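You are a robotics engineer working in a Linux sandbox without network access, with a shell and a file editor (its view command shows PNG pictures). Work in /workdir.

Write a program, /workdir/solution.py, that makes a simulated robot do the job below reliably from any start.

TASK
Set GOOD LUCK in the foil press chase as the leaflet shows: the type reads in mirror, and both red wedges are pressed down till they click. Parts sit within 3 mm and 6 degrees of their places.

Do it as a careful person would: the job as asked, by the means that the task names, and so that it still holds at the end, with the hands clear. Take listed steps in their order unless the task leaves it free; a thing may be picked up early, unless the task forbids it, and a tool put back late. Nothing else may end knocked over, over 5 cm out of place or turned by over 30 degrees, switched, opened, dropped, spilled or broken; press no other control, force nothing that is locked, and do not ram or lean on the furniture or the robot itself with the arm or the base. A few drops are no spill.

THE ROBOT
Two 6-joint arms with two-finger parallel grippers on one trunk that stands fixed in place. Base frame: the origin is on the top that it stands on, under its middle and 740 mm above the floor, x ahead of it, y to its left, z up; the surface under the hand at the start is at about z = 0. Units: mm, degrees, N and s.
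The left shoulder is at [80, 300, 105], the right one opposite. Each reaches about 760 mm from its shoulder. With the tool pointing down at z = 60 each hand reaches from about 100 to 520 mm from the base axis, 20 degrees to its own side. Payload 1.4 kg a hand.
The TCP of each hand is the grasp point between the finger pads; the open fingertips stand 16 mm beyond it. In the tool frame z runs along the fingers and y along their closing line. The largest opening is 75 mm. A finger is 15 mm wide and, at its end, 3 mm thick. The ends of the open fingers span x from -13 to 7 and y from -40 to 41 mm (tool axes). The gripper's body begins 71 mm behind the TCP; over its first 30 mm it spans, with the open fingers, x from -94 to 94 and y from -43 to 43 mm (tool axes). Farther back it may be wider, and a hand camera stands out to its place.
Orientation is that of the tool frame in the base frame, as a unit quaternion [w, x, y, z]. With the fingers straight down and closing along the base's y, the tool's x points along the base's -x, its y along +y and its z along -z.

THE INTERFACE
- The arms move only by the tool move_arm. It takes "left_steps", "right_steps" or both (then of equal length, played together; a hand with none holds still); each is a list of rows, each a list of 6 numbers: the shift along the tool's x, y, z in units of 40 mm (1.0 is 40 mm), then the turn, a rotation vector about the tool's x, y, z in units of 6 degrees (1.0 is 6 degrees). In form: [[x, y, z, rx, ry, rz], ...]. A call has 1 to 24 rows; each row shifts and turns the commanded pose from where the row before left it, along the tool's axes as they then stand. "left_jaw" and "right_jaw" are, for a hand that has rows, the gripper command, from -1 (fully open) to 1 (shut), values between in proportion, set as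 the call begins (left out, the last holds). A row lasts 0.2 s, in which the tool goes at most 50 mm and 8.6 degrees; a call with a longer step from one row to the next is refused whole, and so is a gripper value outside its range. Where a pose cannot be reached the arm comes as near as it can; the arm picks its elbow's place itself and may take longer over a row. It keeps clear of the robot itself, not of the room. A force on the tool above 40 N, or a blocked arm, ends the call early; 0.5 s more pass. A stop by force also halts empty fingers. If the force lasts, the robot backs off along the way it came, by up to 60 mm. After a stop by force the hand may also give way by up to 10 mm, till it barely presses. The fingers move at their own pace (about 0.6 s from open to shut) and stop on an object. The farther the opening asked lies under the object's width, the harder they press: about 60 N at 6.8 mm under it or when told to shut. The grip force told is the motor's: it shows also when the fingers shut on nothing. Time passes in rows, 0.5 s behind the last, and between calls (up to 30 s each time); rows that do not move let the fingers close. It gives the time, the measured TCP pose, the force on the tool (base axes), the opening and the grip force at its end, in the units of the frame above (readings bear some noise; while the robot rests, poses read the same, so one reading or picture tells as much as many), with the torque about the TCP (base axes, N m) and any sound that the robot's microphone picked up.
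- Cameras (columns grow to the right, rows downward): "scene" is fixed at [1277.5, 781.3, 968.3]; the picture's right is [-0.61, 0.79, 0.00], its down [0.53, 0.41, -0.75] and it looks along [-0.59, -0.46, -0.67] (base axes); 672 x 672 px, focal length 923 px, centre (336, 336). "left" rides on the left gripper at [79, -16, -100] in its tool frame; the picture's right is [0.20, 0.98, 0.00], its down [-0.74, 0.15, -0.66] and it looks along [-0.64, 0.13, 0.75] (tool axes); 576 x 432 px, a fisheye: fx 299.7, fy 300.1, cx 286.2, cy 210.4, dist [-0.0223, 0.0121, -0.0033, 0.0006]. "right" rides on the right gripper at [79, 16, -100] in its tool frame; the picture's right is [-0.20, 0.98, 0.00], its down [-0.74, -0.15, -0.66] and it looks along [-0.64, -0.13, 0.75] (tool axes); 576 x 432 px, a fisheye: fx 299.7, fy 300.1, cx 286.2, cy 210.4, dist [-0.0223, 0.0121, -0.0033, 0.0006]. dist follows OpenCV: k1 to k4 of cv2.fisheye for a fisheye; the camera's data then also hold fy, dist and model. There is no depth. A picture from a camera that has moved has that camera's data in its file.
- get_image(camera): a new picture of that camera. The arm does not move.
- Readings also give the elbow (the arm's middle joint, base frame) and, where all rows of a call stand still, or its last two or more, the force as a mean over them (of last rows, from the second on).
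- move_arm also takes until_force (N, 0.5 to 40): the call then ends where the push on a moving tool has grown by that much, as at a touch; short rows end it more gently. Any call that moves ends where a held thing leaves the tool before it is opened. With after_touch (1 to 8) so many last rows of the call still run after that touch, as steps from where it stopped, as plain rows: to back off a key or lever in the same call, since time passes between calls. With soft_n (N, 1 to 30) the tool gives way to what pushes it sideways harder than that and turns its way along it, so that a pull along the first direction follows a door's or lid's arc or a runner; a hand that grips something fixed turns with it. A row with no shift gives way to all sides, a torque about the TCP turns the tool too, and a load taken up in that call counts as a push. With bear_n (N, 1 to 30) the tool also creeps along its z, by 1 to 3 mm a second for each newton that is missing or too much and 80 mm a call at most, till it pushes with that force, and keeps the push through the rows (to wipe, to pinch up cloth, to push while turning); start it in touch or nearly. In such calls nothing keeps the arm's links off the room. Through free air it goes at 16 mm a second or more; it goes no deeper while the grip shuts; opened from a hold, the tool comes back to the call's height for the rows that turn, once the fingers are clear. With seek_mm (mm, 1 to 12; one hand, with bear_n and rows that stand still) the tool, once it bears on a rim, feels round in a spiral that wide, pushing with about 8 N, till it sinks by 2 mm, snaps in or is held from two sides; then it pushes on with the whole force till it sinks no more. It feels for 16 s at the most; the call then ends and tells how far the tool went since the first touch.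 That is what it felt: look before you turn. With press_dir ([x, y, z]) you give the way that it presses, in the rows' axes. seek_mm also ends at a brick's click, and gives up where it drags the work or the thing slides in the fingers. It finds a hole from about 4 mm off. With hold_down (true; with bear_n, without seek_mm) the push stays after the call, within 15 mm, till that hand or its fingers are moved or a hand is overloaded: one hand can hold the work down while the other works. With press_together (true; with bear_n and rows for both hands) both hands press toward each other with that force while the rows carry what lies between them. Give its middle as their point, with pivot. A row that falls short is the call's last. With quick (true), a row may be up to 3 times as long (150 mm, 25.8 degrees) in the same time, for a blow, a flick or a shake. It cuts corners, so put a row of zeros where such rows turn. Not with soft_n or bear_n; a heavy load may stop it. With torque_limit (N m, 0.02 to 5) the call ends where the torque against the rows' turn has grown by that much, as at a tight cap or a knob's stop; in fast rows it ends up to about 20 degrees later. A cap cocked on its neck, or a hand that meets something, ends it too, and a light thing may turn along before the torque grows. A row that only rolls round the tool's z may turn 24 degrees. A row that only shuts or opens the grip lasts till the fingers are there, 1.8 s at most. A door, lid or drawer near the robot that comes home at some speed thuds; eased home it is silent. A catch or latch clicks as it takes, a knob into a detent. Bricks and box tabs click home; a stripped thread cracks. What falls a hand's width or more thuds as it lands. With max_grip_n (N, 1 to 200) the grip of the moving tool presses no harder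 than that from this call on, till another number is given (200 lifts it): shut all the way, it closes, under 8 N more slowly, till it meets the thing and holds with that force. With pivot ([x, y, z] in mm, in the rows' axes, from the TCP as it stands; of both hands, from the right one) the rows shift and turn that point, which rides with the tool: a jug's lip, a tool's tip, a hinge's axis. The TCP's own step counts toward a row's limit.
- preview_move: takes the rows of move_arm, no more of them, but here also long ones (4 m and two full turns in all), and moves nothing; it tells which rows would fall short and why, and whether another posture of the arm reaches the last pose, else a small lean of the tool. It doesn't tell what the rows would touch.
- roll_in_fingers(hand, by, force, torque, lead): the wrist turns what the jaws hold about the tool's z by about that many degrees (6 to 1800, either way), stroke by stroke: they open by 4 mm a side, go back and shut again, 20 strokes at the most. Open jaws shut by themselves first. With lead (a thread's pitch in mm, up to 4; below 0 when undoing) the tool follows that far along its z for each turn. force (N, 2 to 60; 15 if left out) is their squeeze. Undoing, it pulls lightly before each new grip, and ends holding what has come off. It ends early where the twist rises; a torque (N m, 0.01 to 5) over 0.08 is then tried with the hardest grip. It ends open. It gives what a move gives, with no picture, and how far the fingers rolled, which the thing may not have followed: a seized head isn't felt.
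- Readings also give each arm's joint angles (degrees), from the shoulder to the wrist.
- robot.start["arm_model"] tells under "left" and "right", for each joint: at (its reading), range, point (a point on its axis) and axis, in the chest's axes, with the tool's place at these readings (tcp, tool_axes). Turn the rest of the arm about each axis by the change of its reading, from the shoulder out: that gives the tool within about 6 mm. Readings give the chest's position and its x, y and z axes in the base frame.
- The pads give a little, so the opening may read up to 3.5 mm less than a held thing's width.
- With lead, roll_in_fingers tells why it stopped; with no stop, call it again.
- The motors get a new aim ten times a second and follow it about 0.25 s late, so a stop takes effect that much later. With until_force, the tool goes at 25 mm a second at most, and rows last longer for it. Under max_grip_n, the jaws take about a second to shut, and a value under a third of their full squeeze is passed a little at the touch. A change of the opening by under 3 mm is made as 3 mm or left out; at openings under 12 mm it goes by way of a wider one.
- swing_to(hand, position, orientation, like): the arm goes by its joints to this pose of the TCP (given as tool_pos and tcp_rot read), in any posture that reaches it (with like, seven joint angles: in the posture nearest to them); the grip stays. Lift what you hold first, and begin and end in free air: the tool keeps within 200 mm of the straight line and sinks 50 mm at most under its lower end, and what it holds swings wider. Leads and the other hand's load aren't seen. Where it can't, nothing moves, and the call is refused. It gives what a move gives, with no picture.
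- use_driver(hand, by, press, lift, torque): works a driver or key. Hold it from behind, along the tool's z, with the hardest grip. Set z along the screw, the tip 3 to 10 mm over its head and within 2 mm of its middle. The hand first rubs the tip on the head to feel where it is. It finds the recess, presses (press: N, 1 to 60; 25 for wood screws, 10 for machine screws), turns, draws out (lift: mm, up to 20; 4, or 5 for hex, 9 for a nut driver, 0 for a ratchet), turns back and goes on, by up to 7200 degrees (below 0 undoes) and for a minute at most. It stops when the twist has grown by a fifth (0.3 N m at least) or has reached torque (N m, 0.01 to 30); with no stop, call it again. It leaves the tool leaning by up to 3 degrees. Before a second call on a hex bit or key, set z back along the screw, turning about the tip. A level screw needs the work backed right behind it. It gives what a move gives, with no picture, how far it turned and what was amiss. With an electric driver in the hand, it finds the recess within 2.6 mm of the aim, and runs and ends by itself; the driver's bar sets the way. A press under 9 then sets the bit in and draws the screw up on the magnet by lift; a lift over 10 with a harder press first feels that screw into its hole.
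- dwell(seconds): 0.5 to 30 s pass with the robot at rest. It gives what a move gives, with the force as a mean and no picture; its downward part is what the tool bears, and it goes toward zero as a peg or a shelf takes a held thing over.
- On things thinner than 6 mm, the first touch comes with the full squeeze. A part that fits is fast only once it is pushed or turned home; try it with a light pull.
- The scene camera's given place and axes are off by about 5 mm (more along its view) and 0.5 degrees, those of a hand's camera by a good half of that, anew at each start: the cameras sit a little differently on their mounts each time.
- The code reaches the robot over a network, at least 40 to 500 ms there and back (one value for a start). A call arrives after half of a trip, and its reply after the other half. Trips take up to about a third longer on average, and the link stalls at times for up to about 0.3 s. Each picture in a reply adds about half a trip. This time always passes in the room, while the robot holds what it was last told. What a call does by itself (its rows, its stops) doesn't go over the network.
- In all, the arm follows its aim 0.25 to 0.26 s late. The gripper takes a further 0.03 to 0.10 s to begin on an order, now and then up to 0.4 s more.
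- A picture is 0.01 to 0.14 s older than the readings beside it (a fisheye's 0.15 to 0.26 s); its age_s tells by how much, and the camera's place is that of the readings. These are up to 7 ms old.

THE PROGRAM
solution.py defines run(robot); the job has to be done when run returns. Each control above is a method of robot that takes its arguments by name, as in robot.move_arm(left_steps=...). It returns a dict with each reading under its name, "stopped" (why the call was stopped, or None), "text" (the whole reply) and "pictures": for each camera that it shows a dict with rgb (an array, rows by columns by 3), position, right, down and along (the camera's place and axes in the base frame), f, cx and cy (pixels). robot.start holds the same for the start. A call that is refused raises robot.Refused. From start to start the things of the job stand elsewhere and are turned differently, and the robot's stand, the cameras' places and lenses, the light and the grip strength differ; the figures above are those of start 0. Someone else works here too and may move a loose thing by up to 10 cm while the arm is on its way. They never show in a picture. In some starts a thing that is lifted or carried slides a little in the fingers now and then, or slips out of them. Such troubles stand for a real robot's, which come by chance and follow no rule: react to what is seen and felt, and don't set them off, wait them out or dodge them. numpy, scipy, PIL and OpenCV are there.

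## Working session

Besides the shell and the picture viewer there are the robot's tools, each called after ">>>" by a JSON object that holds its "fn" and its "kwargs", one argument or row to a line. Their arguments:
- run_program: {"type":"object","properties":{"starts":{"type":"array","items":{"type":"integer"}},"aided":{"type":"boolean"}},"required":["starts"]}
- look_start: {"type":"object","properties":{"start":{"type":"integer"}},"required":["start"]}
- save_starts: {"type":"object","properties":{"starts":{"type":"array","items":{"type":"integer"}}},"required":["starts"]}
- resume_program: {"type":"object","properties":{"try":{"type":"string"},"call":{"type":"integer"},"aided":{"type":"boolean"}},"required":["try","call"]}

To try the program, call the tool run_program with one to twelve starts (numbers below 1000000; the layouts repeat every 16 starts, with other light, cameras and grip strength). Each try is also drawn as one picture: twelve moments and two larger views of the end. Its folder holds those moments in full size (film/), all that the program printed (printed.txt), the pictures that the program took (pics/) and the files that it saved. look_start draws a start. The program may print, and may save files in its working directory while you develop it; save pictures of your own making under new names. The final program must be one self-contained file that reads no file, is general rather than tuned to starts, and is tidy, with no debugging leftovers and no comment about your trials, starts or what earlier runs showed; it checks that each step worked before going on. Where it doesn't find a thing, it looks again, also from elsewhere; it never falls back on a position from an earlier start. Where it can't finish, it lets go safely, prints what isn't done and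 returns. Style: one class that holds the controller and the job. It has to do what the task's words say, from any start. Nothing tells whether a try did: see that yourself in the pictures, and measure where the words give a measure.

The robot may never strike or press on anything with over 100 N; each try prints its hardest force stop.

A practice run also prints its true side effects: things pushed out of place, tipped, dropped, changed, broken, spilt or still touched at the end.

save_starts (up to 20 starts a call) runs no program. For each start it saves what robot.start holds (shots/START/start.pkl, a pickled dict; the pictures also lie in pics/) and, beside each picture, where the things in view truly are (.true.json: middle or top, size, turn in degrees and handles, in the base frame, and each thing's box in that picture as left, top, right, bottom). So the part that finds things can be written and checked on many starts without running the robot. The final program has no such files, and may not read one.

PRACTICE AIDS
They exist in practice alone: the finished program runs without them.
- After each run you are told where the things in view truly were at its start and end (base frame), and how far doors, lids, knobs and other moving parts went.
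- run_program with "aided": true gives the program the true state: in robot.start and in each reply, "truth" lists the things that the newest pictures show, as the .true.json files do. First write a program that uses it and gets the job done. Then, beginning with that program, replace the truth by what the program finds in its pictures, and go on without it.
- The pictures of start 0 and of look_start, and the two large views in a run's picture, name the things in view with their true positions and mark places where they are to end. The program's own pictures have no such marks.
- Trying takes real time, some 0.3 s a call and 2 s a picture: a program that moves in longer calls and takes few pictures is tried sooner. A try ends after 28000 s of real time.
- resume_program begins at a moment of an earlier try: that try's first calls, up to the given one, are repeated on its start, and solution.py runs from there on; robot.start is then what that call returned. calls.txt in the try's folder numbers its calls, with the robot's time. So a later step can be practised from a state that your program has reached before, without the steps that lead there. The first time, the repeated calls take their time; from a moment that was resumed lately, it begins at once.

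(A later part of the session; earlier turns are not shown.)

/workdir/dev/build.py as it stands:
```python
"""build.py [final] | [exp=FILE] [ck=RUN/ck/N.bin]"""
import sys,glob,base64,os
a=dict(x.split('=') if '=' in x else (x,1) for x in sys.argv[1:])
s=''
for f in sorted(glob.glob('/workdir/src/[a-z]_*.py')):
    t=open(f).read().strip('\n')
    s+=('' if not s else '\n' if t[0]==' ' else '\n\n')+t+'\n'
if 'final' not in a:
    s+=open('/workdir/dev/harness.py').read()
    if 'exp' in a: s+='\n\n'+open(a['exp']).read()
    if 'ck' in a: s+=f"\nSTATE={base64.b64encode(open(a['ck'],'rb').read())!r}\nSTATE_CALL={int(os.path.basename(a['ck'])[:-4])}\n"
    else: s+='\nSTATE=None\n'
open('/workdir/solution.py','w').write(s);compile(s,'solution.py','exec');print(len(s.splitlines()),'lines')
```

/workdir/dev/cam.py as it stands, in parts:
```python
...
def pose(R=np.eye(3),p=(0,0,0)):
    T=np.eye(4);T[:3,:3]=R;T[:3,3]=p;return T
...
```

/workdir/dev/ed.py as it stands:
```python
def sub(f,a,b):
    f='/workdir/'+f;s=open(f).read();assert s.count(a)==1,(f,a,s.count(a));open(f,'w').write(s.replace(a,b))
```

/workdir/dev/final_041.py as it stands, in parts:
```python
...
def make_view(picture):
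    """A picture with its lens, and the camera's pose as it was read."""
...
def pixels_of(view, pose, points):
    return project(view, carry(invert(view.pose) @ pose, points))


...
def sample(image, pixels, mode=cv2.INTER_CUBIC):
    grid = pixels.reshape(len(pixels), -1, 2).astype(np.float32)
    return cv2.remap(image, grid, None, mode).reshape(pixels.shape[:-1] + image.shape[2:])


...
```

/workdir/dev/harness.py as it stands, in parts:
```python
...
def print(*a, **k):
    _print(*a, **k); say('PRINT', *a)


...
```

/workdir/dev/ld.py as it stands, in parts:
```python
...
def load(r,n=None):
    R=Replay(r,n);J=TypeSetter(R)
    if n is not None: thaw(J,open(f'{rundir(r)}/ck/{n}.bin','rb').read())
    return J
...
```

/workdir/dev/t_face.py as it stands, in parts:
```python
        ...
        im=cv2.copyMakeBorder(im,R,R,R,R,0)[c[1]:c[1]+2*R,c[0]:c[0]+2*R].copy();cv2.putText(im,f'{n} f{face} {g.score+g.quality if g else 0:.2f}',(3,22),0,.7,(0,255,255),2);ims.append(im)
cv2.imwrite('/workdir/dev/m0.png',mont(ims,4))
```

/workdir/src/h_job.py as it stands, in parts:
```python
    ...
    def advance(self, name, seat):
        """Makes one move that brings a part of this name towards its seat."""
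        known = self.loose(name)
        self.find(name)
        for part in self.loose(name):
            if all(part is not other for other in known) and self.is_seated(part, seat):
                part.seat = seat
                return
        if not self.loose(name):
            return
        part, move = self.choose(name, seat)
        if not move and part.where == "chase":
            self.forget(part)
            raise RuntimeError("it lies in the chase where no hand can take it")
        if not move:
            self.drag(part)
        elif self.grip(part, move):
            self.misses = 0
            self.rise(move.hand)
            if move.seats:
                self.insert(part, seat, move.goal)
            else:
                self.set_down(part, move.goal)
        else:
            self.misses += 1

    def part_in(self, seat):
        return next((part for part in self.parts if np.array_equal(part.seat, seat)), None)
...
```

View /workdir/runs/041_start135/film.png

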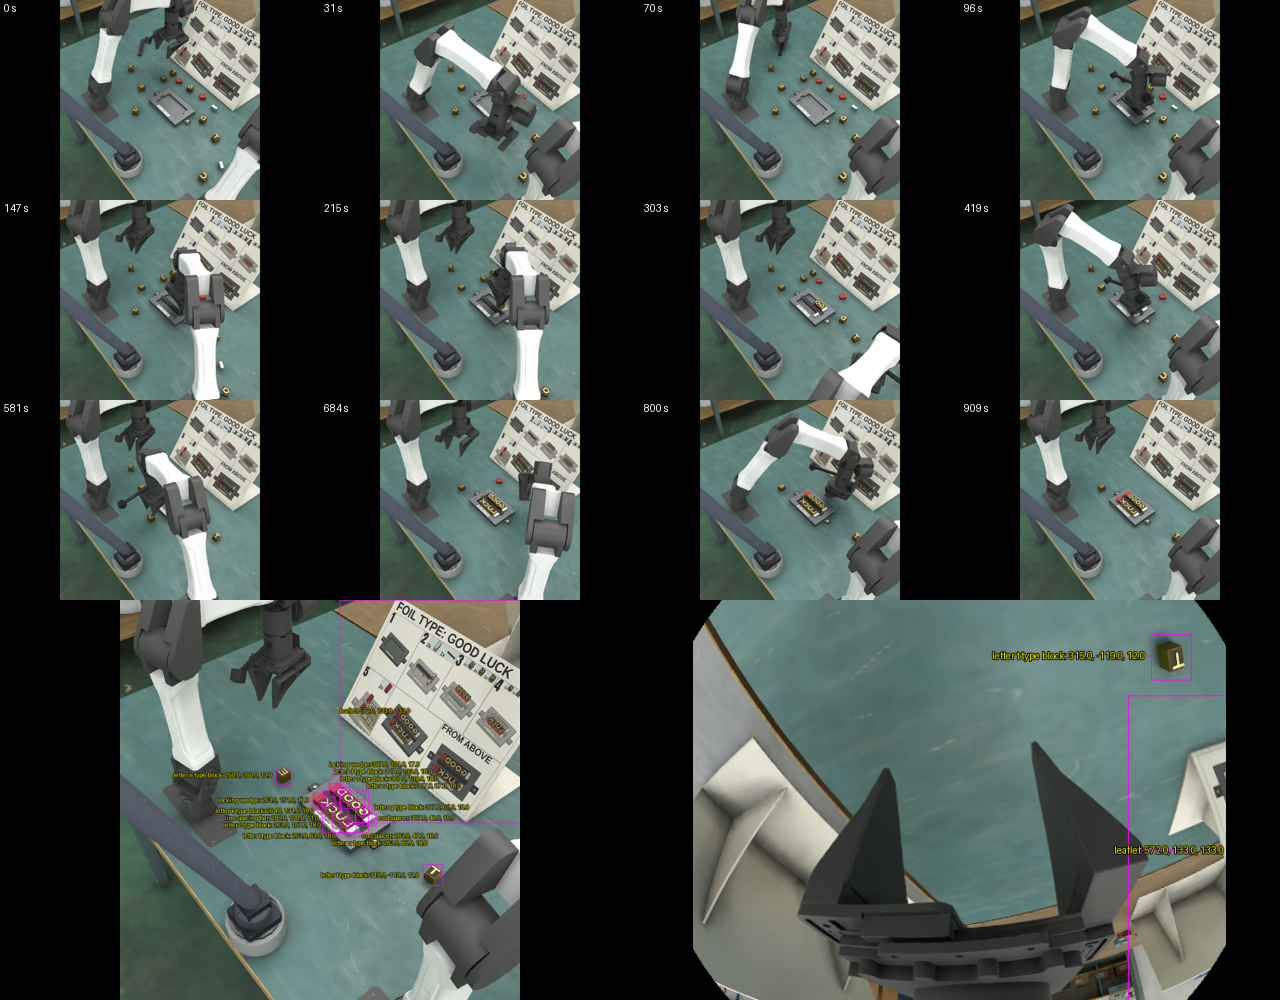

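```bash
cd /workdir && grep -h -i "held" runs/040_start115/calls.txt | cut -c1-200 | head -3; awk 'NF>4' runs/041_start1*/calls.txt | cut -c1-160 | awk '{$1="";$2="";print}' | sort | uniq -c | sort -rn | head -5; ls runs/041_start135/pics | head -6; cat runs/041_start135/pics/$(ls runs/041_start135/pics | grep json | sed -n 5p) | cut -c1-600; ls runs/041_start135/film
```

```text
000_left.json
000_left.png
000_right.json
000_right.png
000_scene.json
000_scene.png
{"position": [320.2, -280.0, 225.6], "right": [0.2087, 0.978, -0.0049], "down": [0.7603, -0.1591, 0.6299], "along": [0.6152, -0.1351, -0.7767], "f": 299.7, "cx": 286.2, "cy": 210.4, "fy": 300.1, "dist": [-0.0223, 0.0121, -0.0033, 0.0006], "model": "fisheye", "age_s": 0.201}
00_0s.png
01_31s.png
02_70s.png
03_96s.png
04_147s.png
05_215s.png
06_303s.png
07_419s.png
08_581s.png
09_684s.png
10_800s.png
11_909s.png
```

```bash
cd /workdir && for s in 115 117 120 127; do echo "== $s"; grep -i "STOPPED\|slipped\|thud" runs/040_start$s/trace.txt | cut -c1-200 | head -5; awk 'NF>4' runs/040_start$s/calls.txt | head -3| cut -c1-200; done; grep -l -i "held thing" runs/*/calls.txt | head; awk 'NF>4{print FILENAME": "$0}' runs/0[34]*/calls.txt | cut -c1-220 | head
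```

```text
== 115
  [339] STOPPED stopped in row 6 (right hand): the held thing left the tool; the commanded pose is now the measured one
[339] !! the C slipped out of the fingers
== 117
  [155] STOPPED stopped in row 5 (right hand): the held thing left the tool; the commanded pose is now the measured one
[155] !! the G slipped out of the fingers
[155] ! insert raised the G slipped out of the fingers
== 120
  [283] STOPPED stopped in row 4 (right hand): the held thing left the tool; the commanded pose is now the measured one
[283] !! the U slipped out of the fingers
[283] ! insert raised the U slipped out of the fingers
== 127
  [157] STOPPED stopped in row 5 (left hand): the held thing left the tool; the commanded pose is now the measured one
[157] !! the O slipped out of the fingers
[157] ! insert raised the O slipped out of the fingers
  [208] STOPPED stopped in row 7 (right hand): the held thing left the tool; the commanded pose is now the measured one
[208] !! the O slipped out of the fingers
```

```bash
cd /workdir && cat > dev/watch.py <<'E'
"""watch.py RUNDIR x y : crops of a bench point from the program's own pictures"""
import sys,glob,json,cv2,numpy as np,importlib.util
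sp=importlib.util.spec_from_file_location('s','/workdir/dev/final_041.py');m=importlib.util.module_from_spec(sp);sp.loader.exec_module(m)
d=sys.argv[1];p=np.array([float(sys.argv[2]),float(sys.argv[3]),12.]);tiles=[]
for f in sorted(glob.glob(d+'/pics/*.json')):
    j=json.load(open(f));j['rgb']=cv2.imread(f[:-5]+'.png');v=m.make_view(j)
    if np.linalg.norm(p-v.pose[:3,3])>380: continue
    px=m.pixels_of(v,np.eye(4),p)
    if not(20<px[0]<556 and 20<px[1]<412): continue
    g=np.stack(np.meshgrid(np.arange(-60,60,.8),-np.arange(-60,60,.8),0),-1)[:,:,0]+p+[0,0,11]
    t=m.sample(v.image,m.pixels_of(v,np.eye(4),g)).clip(0,255).astype(np.uint8)
    cv2.putText(t,f.split('/')[-1][:-5],(2,12),0,.42,(0,255,255),1);tiles.append(t)
print(len(tiles))
tiles=tiles[::max(1,-(-len(tiles)//48))]
while len(tiles)%8: tiles.append(0*tiles[0])
cv2.imwrite('/workdir/dev/m0.png',np.vstack([np.hstack(tiles[i:i+8]) for i in range(0,len(tiles),8)]))
E
python dev/watch.py runs/041_start135 312 -120
```

```text
45
```

View /workdir/dev/m0.png

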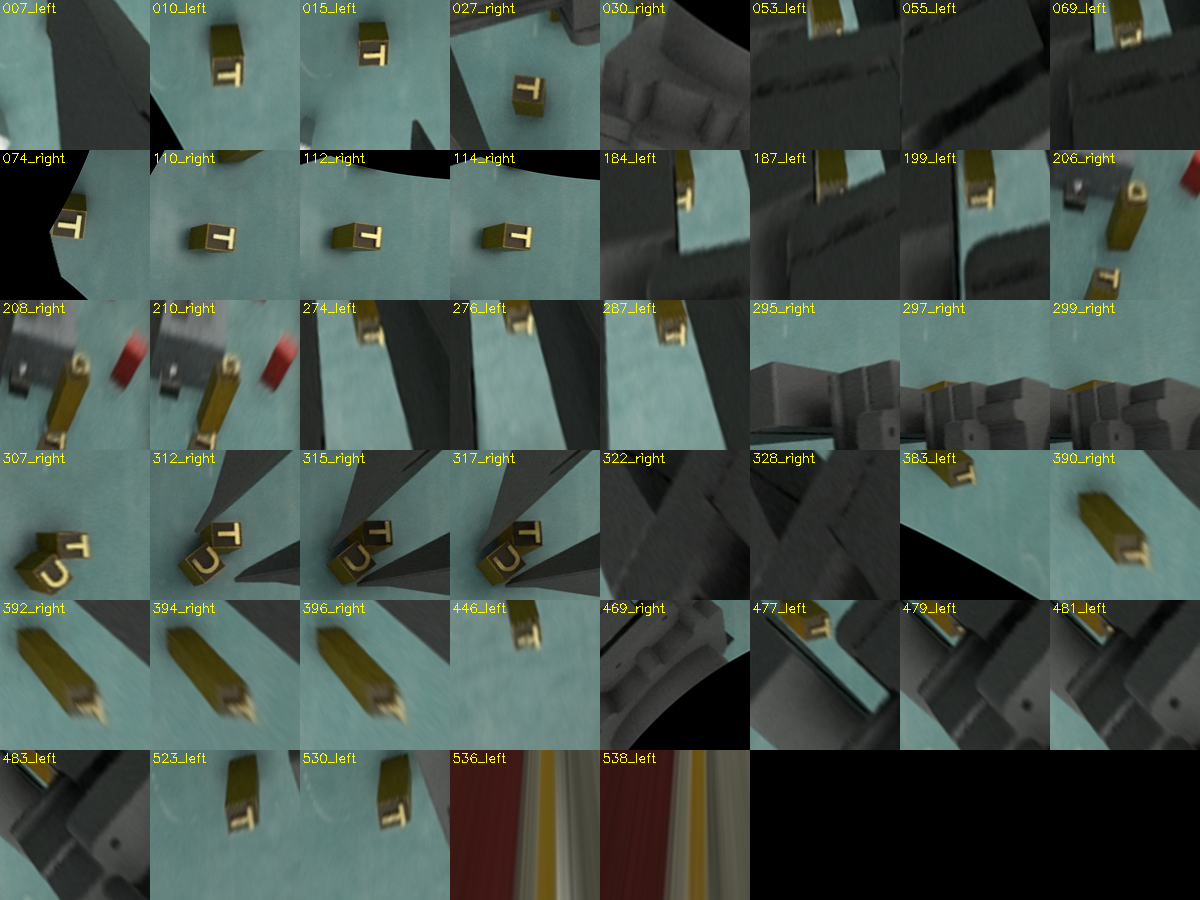

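```bash
cd /workdir && sed -n 293,312p runs/041_start135/calls.txt | tr '\n' ';'; python - <<'E'
import cv2,glob,numpy as np,json
fs=[f for f in sorted(glob.glob('/workdir/runs/041_start135/pics/*.png')) if 295<=int(f.split('/')[-1][:3])<=312]
T=[]
for f in fs:
    i=cv2.resize(cv2.imread(f),(384,288));cv2.putText(i,f.split('/')[-1][:-4],(3,18),0,.6,(0,255,255),2);T.append(i);print(f[-14:],json.load(open(f[:-4]+'.json'))['position'])
while len(T)%3:T.append(0*T[0])
cv2.imwrite('/workdir/dev/m0.png',np.vstack([np.hstack(T[i:i+3]) for i in range(0,len(T),3)]))
E
```

```text
293 500.7 s move_arm;294 501.0 s get_image;295 502.4 s move_arm;296 503.6 s move_arm;297 503.9 s get_image;298 505.3 s move_arm;299 505.6 s get_image;300 507.0 s move_arm;301 509.0 s move_arm;302 509.4 s preview_move;303 512.3 s move_arm;304 512.6 s get_image;305 515.2 s move_arm;306 515.4 s get_image;307 516.8 s move_arm;308 518.0 s move_arm;309 519.2 s move_arm;310 521.2 s move_arm;311 524.0 s move_arm;312 526.2 s move_arm;/295_right.png [122.1, -181.1, 181.5]
/297_right.png [120.9, -181.2, 144.7]
/299_right.png [120.7, -180.9, 143.9]
/307_right.png [94.6, -110.8, 231.7]
/312_right.png [228.3, -180.4, 166.5]
```

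View /workdir/dev/m0.png

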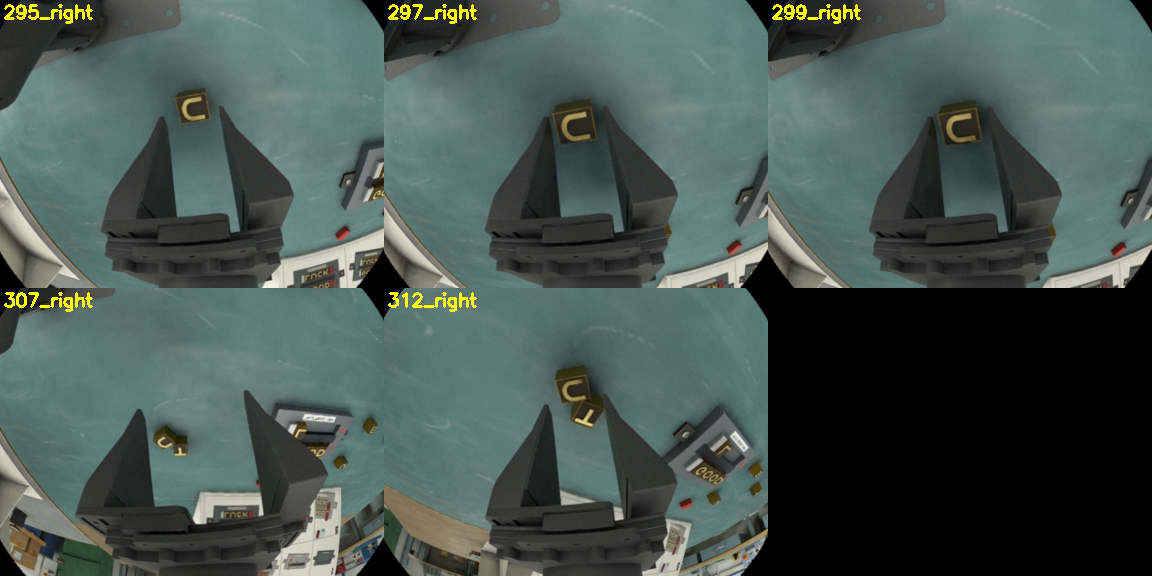

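```bash
cd /workdir && python - <<'E'
exec(open('/workdir/dev/ed.py').read())
sub('src/h_job.py','''                self.misses += 1
                troubles.append(str(trouble))
''','''                print(f"Trouble with the {name}: {trouble}.")
                self.misses += 1
                troubles.append(str(trouble))
''')
E
cat dev/sum.sh
python dev/build.py
```

```text
#!/bin/bash
for d in /workdir/runs/$1*; do echo -n "$(basename $d | cut -d_ -f2): "; grep -E '> enter|< enter|!! the|WIDE|raised|STOPPED|> lock|> drag|DROP|> inspect|< check|> put_aside|> set_down|< grip False|PRINT|Error' $d/trace.txt | sed -E 's/.*> enter <([a-zA-Z]+)>.*/ \1/; s/.*< enter True.*/+/; s/.*< enter False.*/-/; s/^\[([0-9]+)\] !! the (.*) slipped.*/[\1 SLIP \2]/; s/.*! set_part raised.*//; s/^\[([0-9]+)\] ! (\S+) raised (.*)/[\1 \2: \3]/; s/.*held (\S+) .*WIDE/[WIDE \1]/; s/.*STOPPED.*held thing.*//; s/ *\[([0-9]+)\] STOPPED.*/[\1 STOP]/; s/.*> lock.*/!/; s/.*> drag.*/(drag)/; s/^\[([0-9]+)\] DROP.*//; s/.*> inspect.*/i/; s/.*< check (\w+).*/ check=\1/; s/.*> put_aside.*/(aside)/; s/.*> set_down.*/./; s/^\[([0-9]+)\] < grip False.*/(\1 nogrip)/; s/PRINT GOOD.*/ OK/' | tr -d '\n' | cut -c1-${W:-700}; echo; done
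2359 lines
```

>>> {"fn": "run_program", "kwargs": {
  "starts": [140,141,142,143,144,145,147,155,156,157,158,159],
  "aided": false
}}

```text
start 140: the program ran to its end; ended at 919 s after 486 calls; force stops 0; side effects: none; picture: runs/042_start140/film.png
truly, at the start (base frame, mm): line spacing bar middle [194.0, 108.0, 5.0], turned -89.0 degrees; end spacer middle [258.0, -254.0, 10.0], turned 103.0 degrees; letter g type block middle [123.0, 125.0, 12.0], turned 86.0 degrees; letter o type block middle [380.0, 276.0, 12.0], turned -63.0 degrees; letter o type block middle [336.0, -297.0, 12.0], turned 175.0 degrees; letter d type block middle [226.0, -138.0, 12.0], turned 38.0 degrees; end spacer middle [305.0, 143.0, 10.0], turned 33.0 degrees; letter l type block middle [226.0, -210.0, 12.0], turned -44.0 degrees; letter u type block middle [392.0, -2.0, 12.0], turned -164.0 degrees; letter c type block middle [139.0, 198.0, 12.0], turned -12.0 degrees; letter k type block middle [223.0, 328.0, 12.0], turned -169.0 degrees; locking wedge middle [378.0, -102.0, 7.0], turned 116.0 degrees; locking wedge middle [352.0, -193.0, 7.0], turned 171.0 degrees; letter t type block middle [310.0, -220.0, 12.0], turned -94.0 degrees; letter e type block middle [250.0, 160.0, 12.0], turned -90.0 degrees; leaflet middle [554.0, 3.0, 133.0], turned -83.0 degrees
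truly, at the end (base frame, mm): line spacing bar middle [285.0, 0.0, 11.0], turned -90.0 degrees; end spacer middle [307.0, -52.0, 16.0], turned 90.0 degrees; letter g type block middle [307.0, -35.0, 18.0], turned -90.0 degrees; letter o type block middle [307.0, 10.0, 18.0], turned -90.0 degrees; letter o type block middle [307.0, -13.0, 18.0], turned -90.0 degrees; letter d type block middle [307.0, 32.0, 18.0], turned -90.0 degrees; end spacer middle [263.0, -52.0, 16.0], turned 90.0 degrees; letter l type block middle [263.0, -37.0, 18.0], turned -90.0 degrees; letter u type block middle [263.0, -15.0, 18.0], turned -90.0 degrees; letter c type block middle [263.0, 7.0, 18.0], turned -90.0 degrees; letter k type block middle [263.0, 31.0, 18.0], turned -90.0 degrees; locking wedge middle [307.0, 51.0, 17.0], turned 90.0 degrees; locking wedge middle [263.0, 51.0, 17.0], turned 90.0 degrees; letter t type block middle [310.0, -220.0, 12.0], turned -94.0 degrees; letter e type block middle [250.0, 160.0, 12.0], turned -90.0 degrees; leaflet middle [554.0, 3.0, 133.0], turned -83.0 degrees
GOOD LUCK is set, and both wedges have clicked.

start 141: the program ran to its end; ended at 957 s after 595 calls; force stops 0; side effects: none; picture: runs/042_start141/film.png
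truly, at the start (base frame, mm): line spacing bar middle [589.0, 315.0, 5.0], turned -9.0 degrees; end spacer middle [309.0, 220.0, 10.0], turned 20.0 degrees; letter g type block middle [514.0, 72.0, 12.0], turned 160.0 degrees; letter o type block middle [449.0, 331.0, 12.0], turned -107.0 degrees; letter o type block middle [471.0, 287.0, 12.0], turned 73.0 degrees; letter d type block middle [230.0, 323.0, 12.0], turned 87.0 degrees; end spacer middle [307.0, 115.0, 10.0], turned 172.0 degrees; letter l type block middle [659.0, 187.0, 12.0], turned 104.0 degrees; letter u type block middle [65.0, 123.0, 12.0], turned -174.0 degrees; letter c type block middle [753.0, 182.0, 12.0], turned 179.0 degrees; letter k type block middle [711.0, 153.0, 12.0], turned 99.0 degrees; locking wedge middle [113.0, 43.0, 7.0], turned 131.0 degrees; locking wedge middle [137.0, 183.0, 7.0], turned -154.0 degrees; leaflet middle [440.0, -133.0, 133.0], turned 171.0 degrees; letter t type block middle [230.0, 140.0, 12.0], turned 176.0 degrees; letter e type block middle [610.0, 200.0, 12.0], turned 180.0 degrees
truly, at the end (base frame, mm): line spacing bar middle [450.0, 165.0, 11.0], turned 0.0 degrees; end spacer middle [398.0, 187.0, 16.0], turned 0.0 degrees; letter g type block middle [415.0, 143.0, 18.0], turned -180.0 degrees; letter o type block middle [460.0, 143.0, 18.0], turned -180.0 degrees; letter o type block middle [437.0, 143.0, 18.0], turned 0.0 degrees; letter d type block middle [482.0, 143.0, 18.0], turned -180.0 degrees; end spacer middle [398.0, 143.0, 16.0], turned -180.0 degrees; letter l type block middle [413.0, 187.0, 18.0], turned -180.0 degrees; letter u type block middle [435.0, 187.0, 18.0], turned -180.0 degrees; letter c type block middle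 [457.0, 187.0, 18.0], turned 180.0 degrees; letter k type block middle [481.0, 187.0, 18.0], turned 180.0 degrees; locking wedge middle [501.0, 143.0, 17.0], turned 0.0 degrees; locking wedge middle [501.0, 187.0, 17.0], turned 0.0 degrees; letter t type block middle [230.0, 140.0, 12.0], turned 176.0 degrees; leaflet middle [440.0, -133.0, 133.0], turned 171.0 degrees; leaflet middle [450.0, -571.0, 133.0], turned 0.0 degrees
Trouble with the wedge: no free way.
Trouble with the wedge: no free way.
GOOD LUCK is set, and both wedges have clicked.

start 142: the program ran to its end; ended at 941 s after 618 calls; force stops 0; side effects: none; picture: runs/042_start142/film.png
truly, at the start (base frame, mm): line spacing bar middle [349.0, 146.0, 5.0], turned -41.0 degrees; end spacer middle [371.0, -109.0, 10.0], turned -30.0 degrees; letter g type block middle [111.0, 228.0, 12.0], turned -72.0 degrees; letter o type block middle [403.0, -10.0, 12.0], turned -4.0 degrees; letter o type block middle [138.0, 2.0, 12.0], turned 105.0 degrees; letter d type block middle [356.0, -356.0, 12.0], turned -68.0 degrees; end spacer middle [139.0, -90.0, 10.0], turned 17.0 degrees; letter l type block middle [251.0, -168.0, 12.0], turned -148.0 degrees; letter u type block middle [424.0, -295.0, 12.0], turned -10.0 degrees; letter c type block middle [145.0, 104.0, 12.0], turned -117.0 degrees; letter k type block middle [258.0, 325.0, 12.0], turned 90.0 degrees; locking wedge middle [244.0, -353.0, 7.0], turned -91.0 degrees; locking wedge middle [372.0, -57.0, 7.0], turned -69.0 degrees; letter t type block middle [260.0, -220.0, 12.0], turned -94.0 degrees; letter e type block middle [200.0, 160.0, 12.0], turned -90.0 degrees; leaflet middle [562.0, 49.0, 133.0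], turned -97.0 degrees
truly, at the end (base frame, mm): line spacing bar middle [235.0, 0.0, 11.0], turned -90.0 degrees; end spacer middle [257.0, -52.0, 16.0], turned 90.0 degrees; letter g type block middle [257.0, -35.0, 18.0], turned -90.0 degrees; letter o type block middle [257.0, -13.0, 18.0], turned 90.0 degrees; letter o type block middle [257.0, 10.0, 18.0], turned 90.0 degrees; letter d type block middle [257.0, 32.0, 18.0], turned -90.0 degrees; end spacer middle [213.0, -52.0, 16.0], turned 90.0 degrees; letter l type block middle [213.0, -37.0, 18.0], turned -90.0 degrees; letter u type block middle [213.0, -15.0, 18.0], turned -90.0 degrees; letter c type block middle [213.0, 7.0, 18.0], turned -90.0 degrees; letter k type block middle [213.0, 31.0, 18.0], turned -90.0 degrees; locking wedge middle [213.0, 51.0, 17.0], turned -90.0 degrees; locking wedge middle [257.0, 51.0, 17.0], turned 91.0 degrees; letter t type block middle [260.0, -220.0, 12.0], turned -94.0 degrees; letter e type block middle [200.0, 160.0, 12.0], turned -90.0 degrees; leaflet middle [562.0, 49.0, 133.0], turned -97.0 degrees
Trouble with the O: the O slipped out of the fingers.
Trouble with the K: the K slipped out of the fingers.
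GOOD LUCK is set, and both wedges have clicked.

start 143: the program ran to its end; ended at 795 s after 481 calls; force stops 0; side effects: none; picture: runs/042_start143/film.png
truly, at the start (base frame, mm): line spacing bar middle [115.0, 16.0, 5.0], turned 54.0 degrees; end spacer middle [279.0, -355.0, 10.0], turned -145.0 degrees; letter g type block middle [412.0, 287.0, 12.0], turned -77.0 degrees; letter o type block middle [393.0, -88.0, 12.0], turned -145.0 degrees; letter o type block middle [394.0, 216.0, 12.0], turned -173.0 degrees; letter d type block middle [280.0, -165.0, 12.0], turned 86.0 degrees; end spacer middle [351.0, -273.0, 10.0], turned 1.0 degrees; letter l type block middle [434.0, 103.0, 12.0], turned 174.0 degrees; letter u type block middle [487.0, -214.0, 12.0], turned 141.0 degrees; letter c type block middle [359.0, -9.0, 12.0], turned 8.0 degrees; letter k type block middle [108.0, 131.0, 12.0], turned -48.0 degrees; locking wedge middle [439.0, -11.0, 7.0], turned -115.0 degrees; locking wedge middle [313.0, 148.0, 7.0], turned -155.0 degrees; letter t type block middle [310.0, -220.0, 12.0], turned -94.0 degrees; letter e type block middle [250.0, 160.0, 12.0], turned -90.0 degrees; leaflet middle [577.0, 70.0, 133.0], turned -89.0 degrees
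truly, at the end (base frame, mm): line spacing bar middle [285.0, 0.0, 11.0], turned 90.0 degrees; end spacer middle [263.0, -52.0, 16.0], turned -90.0 degrees; letter g type block middle [307.0, -35.0, 18.0], turned -90.0 degrees; letter o type block middle [307.0, -13.0, 18.0], turned -90.0 degrees; letter o type block middle [307.0, 10.0, 18.0], turned 90.0 degrees; letter d type block middle [307.0, 32.0, 18.0], turned -90.0 degrees; end spacer middle [307.0, -52.0, 16.0], turned 90.0 degrees; letter l type block middle [263.0, -37.0, 18.0], turned -90.0 degrees; letter u type block middle [263.0, -15.0, 18.0], turned -90.0 degrees; letter c type block middle [263.0, 7.0, 18.0], turned -90.0 degrees; letter k type block middle [263.0, 31.0, 18.0], turned -90.0 degrees; locking wedge middle [307.0, 51.0, 17.0], turned 90.0 degrees; locking wedge middle [263.0, 51.0, 17.0], turned 90.0 degrees; letter t type block middle [310.0, -220.0, 12.0], turned -94.0 degrees; letter e type block middle [250.0, 160.0, 12.0], turned -90.0 degrees; leaflet middle [577.0, 70.0, 133.0], turned -89.0 degrees
GOOD LUCK is set, and both wedges have clicked.

start 144: the program ran to its end; ended at 946 s after 581 calls; force stops 0; side effects: none; picture: runs/042_start144/film.png
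truly, at the start (base frame, mm): line spacing bar middle [796.0, 248.0, 5.0], turned -29.0 degrees; end spacer middle [299.0, 209.0, 10.0], turned 18.0 degrees; letter g type block middle [501.0, 42.0, 12.0], turned -46.0 degrees; letter o type block middle [703.0, 166.0, 12.0], turned -119.0 degrees; letter o type block middle [338.0, -5.0, 12.0], turned -145.0 degrees; letter d type block middle [445.0, 78.0, 12.0], turned 150.0 degrees; end spacer middle [220.0, 56.0, 10.0], turned 100.0 degrees; letter l type block middle [490.0, 345.0, 12.0], turned -11.0 degrees; letter u type block middle [105.0, 79.0, 12.0], turned 27.0 degrees; letter c type block middle [551.0, 95.0, 12.0], turned -80.0 degrees; letter k type block middle [652.0, 7.0, 12.0], turned -165.0 degrees; locking wedge middle [350.0, 264.0, 7.0], turned 55.0 degrees; leaflet middle [479.0, -148.0, 133.0], turned 180.0 degrees; letter t type block middle [230.0, 140.0, 12.0], turned 176.0 degrees; letter e type block middle [610.0, 200.0, 12.0], turned 180.0 degrees; leaflet middle [450.0, -571.0, 133.0], turned 0.0 degrees
truly, at the end (base frame, mm): line spacing bar middle [450.0, 165.0, 11.0], turned 0.0 degrees; end spacer middle [398.0, 187.0, 16.0], turned 0.0 degrees; letter g type block middle [415.0, 143.0, 18.0], turned 180.0 degrees; letter o type block middle [460.0, 143.0, 18.0], turned 0.0 degrees; letter o type block middle [437.0, 143.0, 18.0], turned 180.0 degrees; letter d type block middle [483.0, 143.0, 18.0], turned 180.0 degrees; end spacer middle [398.0, 143.0, 16.0], turned 180.0 degrees; letter l type block middle [413.0, 187.0, 18.0], turned -180.0 degrees; letter u type block middle [435.0, 187.0, 18.0], turned -180.0 degrees; letter c type block middle [457.0, 187.0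, 18.0], turned -180.0 degrees; letter k type block middle [481.0, 187.0, 18.0], turned -180.0 degrees; locking wedge middle [501.0, 187.0, 17.0], turned 180.0 degrees; locking wedge middle [501.0, 143.0, 17.0], turned 180.0 degrees; letter t type block middle [230.0, 140.0, 12.0], turned 176.0 degrees; leaflet middle [479.0, -148.0, 133.0], turned 180.0 degrees; leaflet middle [450.0, -571.0, 133.0], turned 0.0 degrees
Trouble with the bar: no room to put it down.
GOOD LUCK is set, and both wedges have clicked.

start 145: the program ran to its end; ended at 778 s after 491 calls; force stops 0; side effects: none; picture: runs/042_start145/film.png
truly, at the start (base frame, mm): line spacing bar middle [338.0, 232.0, 5.0], turned -6.0 degrees; end spacer middle [340.0, -314.0, 10.0], turned 30.0 degrees; letter g type block middle [129.0, 378.0, 12.0], turned 61.0 degrees; letter o type block middle [312.0, 132.0, 12.0], turned 108.0 degrees; letter o type block middle [137.0, 110.0, 12.0], turned 176.0 degrees; letter d type block middle [387.0, -148.0, 12.0], turned -97.0 degrees; end spacer middle [349.0, 5.0, 10.0], turned 83.0 degrees; letter l type block middle [138.0, 173.0, 12.0], turned -34.0 degrees; letter u type block middle [108.0, -31.0, 12.0], turned -105.0 degrees; letter c type block middle [304.0, 385.0, 12.0], turned 88.0 degrees; letter k type block middle [264.0, 137.0, 12.0], turned -112.0 degrees; locking wedge middle [316.0, -144.0, 7.0], turned -35.0 degrees; locking wedge middle [352.0, 75.0, 7.0], turned 108.0 degrees; letter t type block middle [260.0, -220.0, 12.0], turned -94.0 degrees; letter e type block middle [200.0, 160.0, 12.0], turned -90.0 degrees; leaflet middle [557.0, -31.0, 133.0], turned -97.0 degrees
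truly, at the end (base frame, mm): line spacing bar middle [235.0, 0.0, 11.0], turned -90.0 degrees; end spacer middle [213.0, -52.0, 16.0], turned 90.0 degrees; letter g type block middle [257.0, -35.0, 18.0], turned -90.0 degrees; letter o type block middle [257.0, -13.0, 18.0], turned 90.0 degrees; letter o type block middle [257.0, 10.0, 18.0], turned -90.0 degrees; letter d type block middle [257.0, 32.0, 18.0], turned -90.0 degrees; end spacer middle [257.0, -52.0, 16.0], turned 90.0 degrees; letter l type block middle [213.0, -37.0, 18.0], turned -90.0 degrees; letter u type block middle [213.0, -15.0, 18.0], turned -90.0 degrees; letter c type block middle [213.0, 7.0, 18.0], turned -90.0 degrees; letter k type block middle [213.0, 31.0, 18.0], turned -90.0 degrees; locking wedge middle [213.0, 51.0, 17.0], turned 90.0 degrees; locking wedge middle [257.0, 51.0, 17.0], turned 90.0 degrees; letter t type block middle [260.0, -220.0, 12.0], turned -94.0 degrees; letter e type block middle [200.0, 160.0, 12.0], turned -90.0 degrees; leaflet middle [557.0, -31.0, 133.0], turned -97.0 degrees
GOOD LUCK is set, and both wedges have clicked.

start 147: the program ran to its end; ended at 887 s after 591 calls; force stops 0; side effects: none; picture: runs/042_start147/film.png
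truly, at the start (base frame, mm): line spacing bar middle [204.0, 118.0, 5.0], turned -29.0 degrees; end spacer middle [449.0, -510.0, 10.0], turned 30.0 degrees; letter g type block middle [308.0, -87.0, 12.0], turned 57.0 degrees; letter o type block middle [112.0, -30.0, 12.0], turned -150.0 degrees; letter o type block middle [466.0, -347.0, 12.0], turned -165.0 degrees; letter d type block middle [619.0, -521.0, 12.0], turned -119.0 degrees; end spacer middle [460.0, -158.0, 10.0], turned -2.0 degrees; letter l type block middle [162.0, -111.0, 12.0], turned 34.0 degrees; letter u type block middle [555.0, -245.0, 12.0], turned -148.0 degrees; letter c type block middle [497.0, -187.0, 12.0], turned -74.0 degrees; letter k type block middle [352.0, -57.0, 12.0], turned 169.0 degrees; locking wedge middle [707.0, -346.0, 7.0], turned 90.0 degrees; locking wedge middle [473.0, -560.0, 7.0], turned -27.0 degrees; letter t type block middle [516.0, -361.0, 12.0], turned -49.0 degrees; letter e type block middle [205.0, -134.0, 12.0], turned -45.0 degrees; leaflet middle [518.0, 58.0, 133.0], turned -50.0 degrees
truly, at the end (base frame, mm): line spacing bar middle [343.0, -223.0, 11.0], turned -45.0 degrees; end spacer middle [364.0, -276.0, 16.0], turned -45.0 degrees; letter g type block middle [384.0, -232.0, 18.0], turned -45.0 degrees; letter o type block middle [351.0, -200.0, 18.0], turned -45.0 degrees; letter o type block middle [367.0, -216.0, 18.0], turned 135.0 degrees; letter d type block middle [336.0, -184.0, 18.0], turned -45.0 degrees; end spacer middle [396.0, -244.0, 16.0], turned -45.0 degrees; letter l type block middle [353.0, -265.0, 18.0], turned -45.0 degrees; letter u type block middle [338.0, -249.0, 18.0], turned -45.0 degrees; letter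 c type block middle [322.0, -233.0, 18.0], turned -45.0 degrees; letter k type block middle [305.0, -216.0, 18.0], turned -45.0 degrees; locking wedge middle [291.0, -202.0, 17.0], turned -45.0 degrees; locking wedge middle [322.0, -171.0, 17.0], turned -45.0 degrees; letter e type block middle [205.0, -134.0, 12.0], turned -45.0 degrees; letter t type block middle [516.0, -361.0, 12.0], turned -49.0 degrees; leaflet middle [518.0, 58.0, 133.0], turned -50.0 degrees
GOOD LUCK is set, and both wedges have clicked.

start 155: the program ran to its end; ended at 875 s after 552 calls; force stops 0; side effects: none; picture: runs/042_start155/film.png
truly, at the start (base frame, mm): line spacing bar middle [178.0, -62.0, 5.0], turned -174.0 degrees; end spacer middle [466.0, -27.0, 10.0], turned -71.0 degrees; letter g type block middle [194.0, -144.0, 12.0], turned -107.0 degrees; letter o type block middle [390.0, -17.0, 12.0], turned -51.0 degrees; letter o type block middle [337.0, -9.0, 12.0], turned -87.0 degrees; letter d type block middle [611.0, -202.0, 12.0], turned -56.0 degrees; end spacer middle [665.0, -62.0, 10.0], turned -62.0 degrees; letter l type block middle [302.0, -203.0, 12.0], turned 14.0 degrees; letter u type block middle [480.0, -264.0, 12.0], turned 45.0 degrees; letter c type block middle [165.0, 1.0, 12.0], turned -120.0 degrees; letter k type block middle [415.0, -266.0, 12.0], turned 82.0 degrees; locking wedge middle [541.0, -19.0, 7.0], turned 99.0 degrees; locking wedge middle [560.0, -119.0, 7.0], turned -54.0 degrees; leaflet middle [472.0, 169.0, 133.0], turned 8.0 degrees; letter e type block middle [240.0, -150.0, 12.0], turned 0.0 degrees; letter t type block middle [620.0, -90.0, 12.0], turned -4.0 degrees
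truly, at the end (base frame, mm): line spacing bar middle [400.0, -115.0, 11.0], turned 180.0 degrees; end spacer middle [452.0, -93.0, 16.0], turned 180.0 degrees; letter g type block middle [435.0, -93.0, 18.0], turned 0.0 degrees; letter o type block middle [413.0, -93.0, 18.0], turned 180.0 degrees; letter o type block middle [390.0, -93.0, 18.0], turned 180.0 degrees; letter d type block middle [368.0, -93.0, 18.0], turned 0.0 degrees; end spacer middle [452.0, -137.0, 16.0], turned 0.0 degrees; letter l type block middle [437.0, -137.0, 18.0], turned 0.0 degrees; letter u type block middle [415.0, -137.0, 18.0], turned 0.0 degrees; letter c type block middle [393.0, -137.0, 18.0], turned 0.0 degrees; letter k type block middle [369.0, -137.0, 18.0], turned 0.0 degrees; locking wedge middle [349.0, -93.0, 17.0], turned -180.0 degrees; locking wedge middle [349.0, -137.0, 17.0], turned -179.0 degrees; letter e type block middle [240.0, -150.0, 12.0], turned 0.0 degrees; leaflet middle [472.0, 169.0, 133.0], turned 8.0 degrees; leaflet middle [400.0, 621.0, 133.0], turned -180.0 degrees
Trouble with the wedge: no free way.
Trouble with the wedge: no free way.
GOOD LUCK is set, and both wedges have clicked.

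start 156: the program ran to its end; ended at 846 s after 492 calls; force stops 0; side effects: none; picture: runs/042_start156/film.png
truly, at the start (base frame, mm): line spacing bar middle [194.0, 108.0, 5.0], turned -89.0 degrees; end spacer middle [258.0, -254.0, 10.0], turned 103.0 degrees; letter g type block middle [123.0, 125.0, 12.0], turned 86.0 degrees; letter o type block middle [380.0, 276.0, 12.0], turned -63.0 degrees; letter o type block middle [336.0, -297.0, 12.0], turned 175.0 degrees; letter d type block middle [226.0, -138.0, 12.0], turned 38.0 degrees; end spacer middle [305.0, 143.0, 10.0], turned 33.0 degrees; letter l type block middle [226.0, -210.0, 12.0], turned -44.0 degrees; letter u type block middle [392.0, -2.0, 12.0], turned -164.0 degrees; letter c type block middle [139.0, 198.0, 12.0], turned -12.0 degrees; letter k type block middle [223.0, 328.0, 12.0], turned -169.0 degrees; locking wedge middle [378.0, -102.0, 7.0], turned 116.0 degrees; locking wedge middle [352.0, -193.0, 7.0], turned 171.0 degrees; letter t type block middle [310.0, -220.0, 12.0], turned -94.0 degrees; letter e type block middle [250.0, 160.0, 12.0], turned -90.0 degrees; leaflet middle [554.0, 3.0, 133.0], turned -83.0 degrees
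truly, at the end (base frame, mm): line spacing bar middle [285.0, 0.0, 11.0], turned -90.0 degrees; end spacer middle [263.0, -52.0, 16.0], turned -90.0 degrees; letter g type block middle [307.0, -35.0, 18.0], turned -90.0 degrees; letter o type block middle [307.0, -13.0, 18.0], turned -90.0 degrees; letter o type block middle [307.0, 10.0, 18.0], turned -90.0 degrees; end spacer middle [307.0, -52.0, 16.0], turned -90.0 degrees; letter l type block middle [263.0, -37.0, 18.0], turned -90.0 degrees; letter u type block middle [263.0, -15.0, 18.0], turned -90.0 degrees; letter c type block middle [263.0, 7.0, 18.0], turned -90.0 degrees; letter k type block middle [263.0, 31.0, 18.0], turned -90.0 degrees; locking wedge middle [307.0, 51.0, 17.0], turned 90.0 degrees; locking wedge middle [263.0, 51.0, 17.0], turned -90.0 degrees; letter t type block middle [310.0, -220.0, 12.0], turned -94.0 degrees; letter e type block middle [250.0, 160.0, 12.0], turned -90.0 degrees; leaflet middle [554.0, 3.0, 133.0], turned -83.0 degrees
GOOD LUCK is set, and both wedges have clicked.

start 157: the program ran to its end; ended at 891 s after 573 calls; force stops 0; side effects: none; picture: runs/042_start157/film.png
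truly, at the start (base frame, mm): line spacing bar middle [589.0, 315.0, 5.0], turned -9.0 degrees; end spacer middle [309.0, 220.0, 10.0], turned 20.0 degrees; letter g type block middle [514.0, 72.0, 12.0], turned 160.0 degrees; letter o type block middle [449.0, 331.0, 12.0], turned -107.0 degrees; letter o type block middle [471.0, 287.0, 12.0], turned 73.0 degrees; letter d type block middle [230.0, 323.0, 12.0], turned 87.0 degrees; end spacer middle [307.0, 115.0, 10.0], turned 172.0 degrees; letter l type block middle [659.0, 187.0, 12.0], turned 104.0 degrees; letter u type block middle [65.0, 123.0, 12.0], turned -174.0 degrees; letter c type block middle [753.0, 182.0, 12.0], turned 179.0 degrees; letter k type block middle [711.0, 153.0, 12.0], turned 99.0 degrees; locking wedge middle [113.0, 43.0, 7.0], turned 131.0 degrees; leaflet middle [440.0, -133.0, 133.0], turned 171.0 degrees; letter t type block middle [230.0, 140.0, 12.0], turned 176.0 degrees; letter e type block middle [610.0, 200.0, 12.0], turned 180.0 degrees; leaflet middle [450.0, -571.0, 133.0], turned 0.0 degrees
truly, at the end (base frame, mm): line spacing bar middle [450.0, 165.0, 11.0], turned 0.0 degrees; end spacer middle [398.0, 187.0, 16.0], turned 0.0 degrees; letter g type block middle [415.0, 143.0, 18.0], turned -180.0 degrees; letter o type block middle [460.0, 143.0, 18.0], turned -180.0 degrees; letter o type block middle [437.0, 143.0, 18.0], turned -180.0 degrees; letter d type block middle [482.0, 143.0, 18.0], turned 180.0 degrees; end spacer middle [398.0, 143.0, 16.0], turned -180.0 degrees; letter l type block middle [413.0, 187.0, 18.0], turned -180.0 degrees; letter u type block middle [435.0, 187.0, 18.0], turned -180.0 degrees; letter c type block middle [457.0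, 187.0, 18.0], turned -180.0 degrees; letter k type block middle [481.0, 187.0, 18.0], turned -180.0 degrees; locking wedge middle [501.0, 143.0, 17.0], turned 0.0 degrees; locking wedge middle [501.0, 187.0, 17.0], turned 0.0 degrees; letter t type block middle [230.0, 140.0, 12.0], turned 176.0 degrees; leaflet middle [440.0, -133.0, 133.0], turned 171.0 degrees; leaflet middle [450.0, -571.0, 133.0], turned 0.0 degrees
GOOD LUCK is set, and both wedges have clicked.

start 158: the program ran to its end; ended at 961 s after 623 calls; force stops 0; side effects: none; picture: runs/042_start158/film.png
truly, at the start (base frame, mm): line spacing bar middle [349.0, 146.0, 5.0], turned -41.0 degrees; end spacer middle [371.0, -109.0, 10.0], turned -30.0 degrees; letter g type block middle [111.0, 228.0, 12.0], turned -72.0 degrees; letter o type block middle [403.0, -10.0, 12.0], turned -4.0 degrees; letter o type block middle [138.0, 2.0, 12.0], turned 105.0 degrees; letter d type block middle [356.0, -356.0, 12.0], turned -68.0 degrees; end spacer middle [139.0, -90.0, 10.0], turned 17.0 degrees; letter l type block middle [251.0, -168.0, 12.0], turned -148.0 degrees; letter u type block middle [424.0, -295.0, 12.0], turned -10.0 degrees; letter c type block middle [145.0, 104.0, 12.0], turned -117.0 degrees; letter k type block middle [258.0, 325.0, 12.0], turned 90.0 degrees; locking wedge middle [244.0, -353.0, 7.0], turned -91.0 degrees; locking wedge middle [372.0, -57.0, 7.0], turned -69.0 degrees; letter t type block middle [260.0, -220.0, 12.0], turned -94.0 degrees; letter e type block middle [200.0, 160.0, 12.0], turned -90.0 degrees; leaflet middle [562.0, 49.0, 133.0], turned -97.0 degrees
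truly, at the end (base frame, mm): line spacing bar middle [235.0, 0.0, 11.0], turned -90.0 degrees; end spacer middle [213.0, -52.0, 16.0], turned 90.0 degrees; letter g type block middle [257.0, -35.0, 18.0], turned -90.0 degrees; letter o type block middle [257.0, -13.0, 18.0], turned 90.0 degrees; letter o type block middle [257.0, 10.0, 18.0], turned 90.0 degrees; letter d type block middle [257.0, 32.0, 18.0], turned -90.0 degrees; end spacer middle [257.0, -52.0, 16.0], turned 90.0 degrees; letter l type block middle [213.0, -37.0, 18.0], turned -90.0 degrees; letter u type block middle [213.0, -15.0, 18.0], turned -90.0 degrees; letter c type block middle [213.0, 7.0, 18.0], turned -90.0 degrees; letter k type block middle [213.0, 31.0, 18.0], turned -90.0 degrees; locking wedge middle [213.0, 51.0, 17.0], turned 90.0 degrees; locking wedge middle [257.0, 51.0, 17.0], turned -90.0 degrees; letter t type block middle [260.0, -220.0, 12.0], turned -94.0 degrees; letter e type block middle [200.0, 160.0, 12.0], turned -90.0 degrees; leaflet middle [562.0, 49.0, 133.0], turned -97.0 degrees
Trouble with the D: the D slipped out of the fingers.
Trouble with the L: the L slipped out of the fingers.
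Trouble with the wedge: the wedge slipped out of the fingers.
GOOD LUCK is set, and both wedges have clicked.

start 159: the program ran to its end; ended at 1019 s after 565 calls; force stops 0; side effects: none; picture: runs/042_start159/film.png
truly, at the start (base frame, mm): line spacing bar middle [115.0, 16.0, 5.0], turned 54.0 degrees; end spacer middle [279.0, -355.0, 10.0], turned -145.0 degrees; letter g type block middle [412.0, 287.0, 12.0], turned -77.0 degrees; letter o type block middle [393.0, -88.0, 12.0], turned -145.0 degrees; letter o type block middle [394.0, 216.0, 12.0], turned -173.0 degrees; letter d type block middle [280.0, -165.0, 12.0], turned 86.0 degrees; end spacer middle [351.0, -273.0, 10.0], turned 1.0 degrees; letter l type block middle [434.0, 103.0, 12.0], turned 174.0 degrees; letter u type block middle [487.0, -214.0, 12.0], turned 141.0 degrees; letter c type block middle [359.0, -9.0, 12.0], turned 8.0 degrees; letter k type block middle [108.0, 131.0, 12.0], turned -48.0 degrees; locking wedge middle [439.0, -11.0, 7.0], turned -115.0 degrees; locking wedge middle [313.0, 148.0, 7.0], turned -155.0 degrees; letter t type block middle [310.0, -220.0, 12.0], turned -94.0 degrees; letter e type block middle [250.0, 160.0, 12.0], turned -90.0 degrees; leaflet middle [577.0, 70.0, 133.0], turned -89.0 degrees
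truly, at the end (base frame, mm): line spacing bar middle [285.0, 0.0, 11.0], turned 90.0 degrees; end spacer middle [307.0, -52.0, 16.0], turned -90.0 degrees; letter g type block middle [307.0, -35.0, 18.0], turned -90.0 degrees; letter o type block middle [307.0, -13.0, 18.0], turned -90.0 degrees; letter o type block middle [307.0, 10.0, 18.0], turned 90.0 degrees; letter d type block middle [307.0, 32.0, 18.0], turned -90.0 degrees; end spacer middle [263.0, -52.0, 16.0], turned 90.0 degrees; letter l type block middle [263.0, -37.0, 18.0], turned -90.0 degrees; letter u type block middle [263.0, -15.0, 18.0], turned -90.0 degrees; letter c type block middle [263.0, 7.0, 18.0], turned -90.0 degrees; letter k type block middle [263.0, 31.0, 18.0], turned -90.0 degrees; locking wedge middle [263.0, 51.0, 17.0], turned 90.0 degrees; locking wedge middle [307.0, 51.0, 17.0], turned 90.0 degrees; letter t type block middle [310.0, -220.0, 12.0], turned -94.0 degrees; letter e type block middle [250.0, 160.0, 12.0], turned -90.0 degrees; leaflet middle [577.0, 70.0, 133.0], turned -89.0 degrees
Trouble with the D: the D slipped out of the fingers.
GOOD LUCK is set, and both wedges have clicked.
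```

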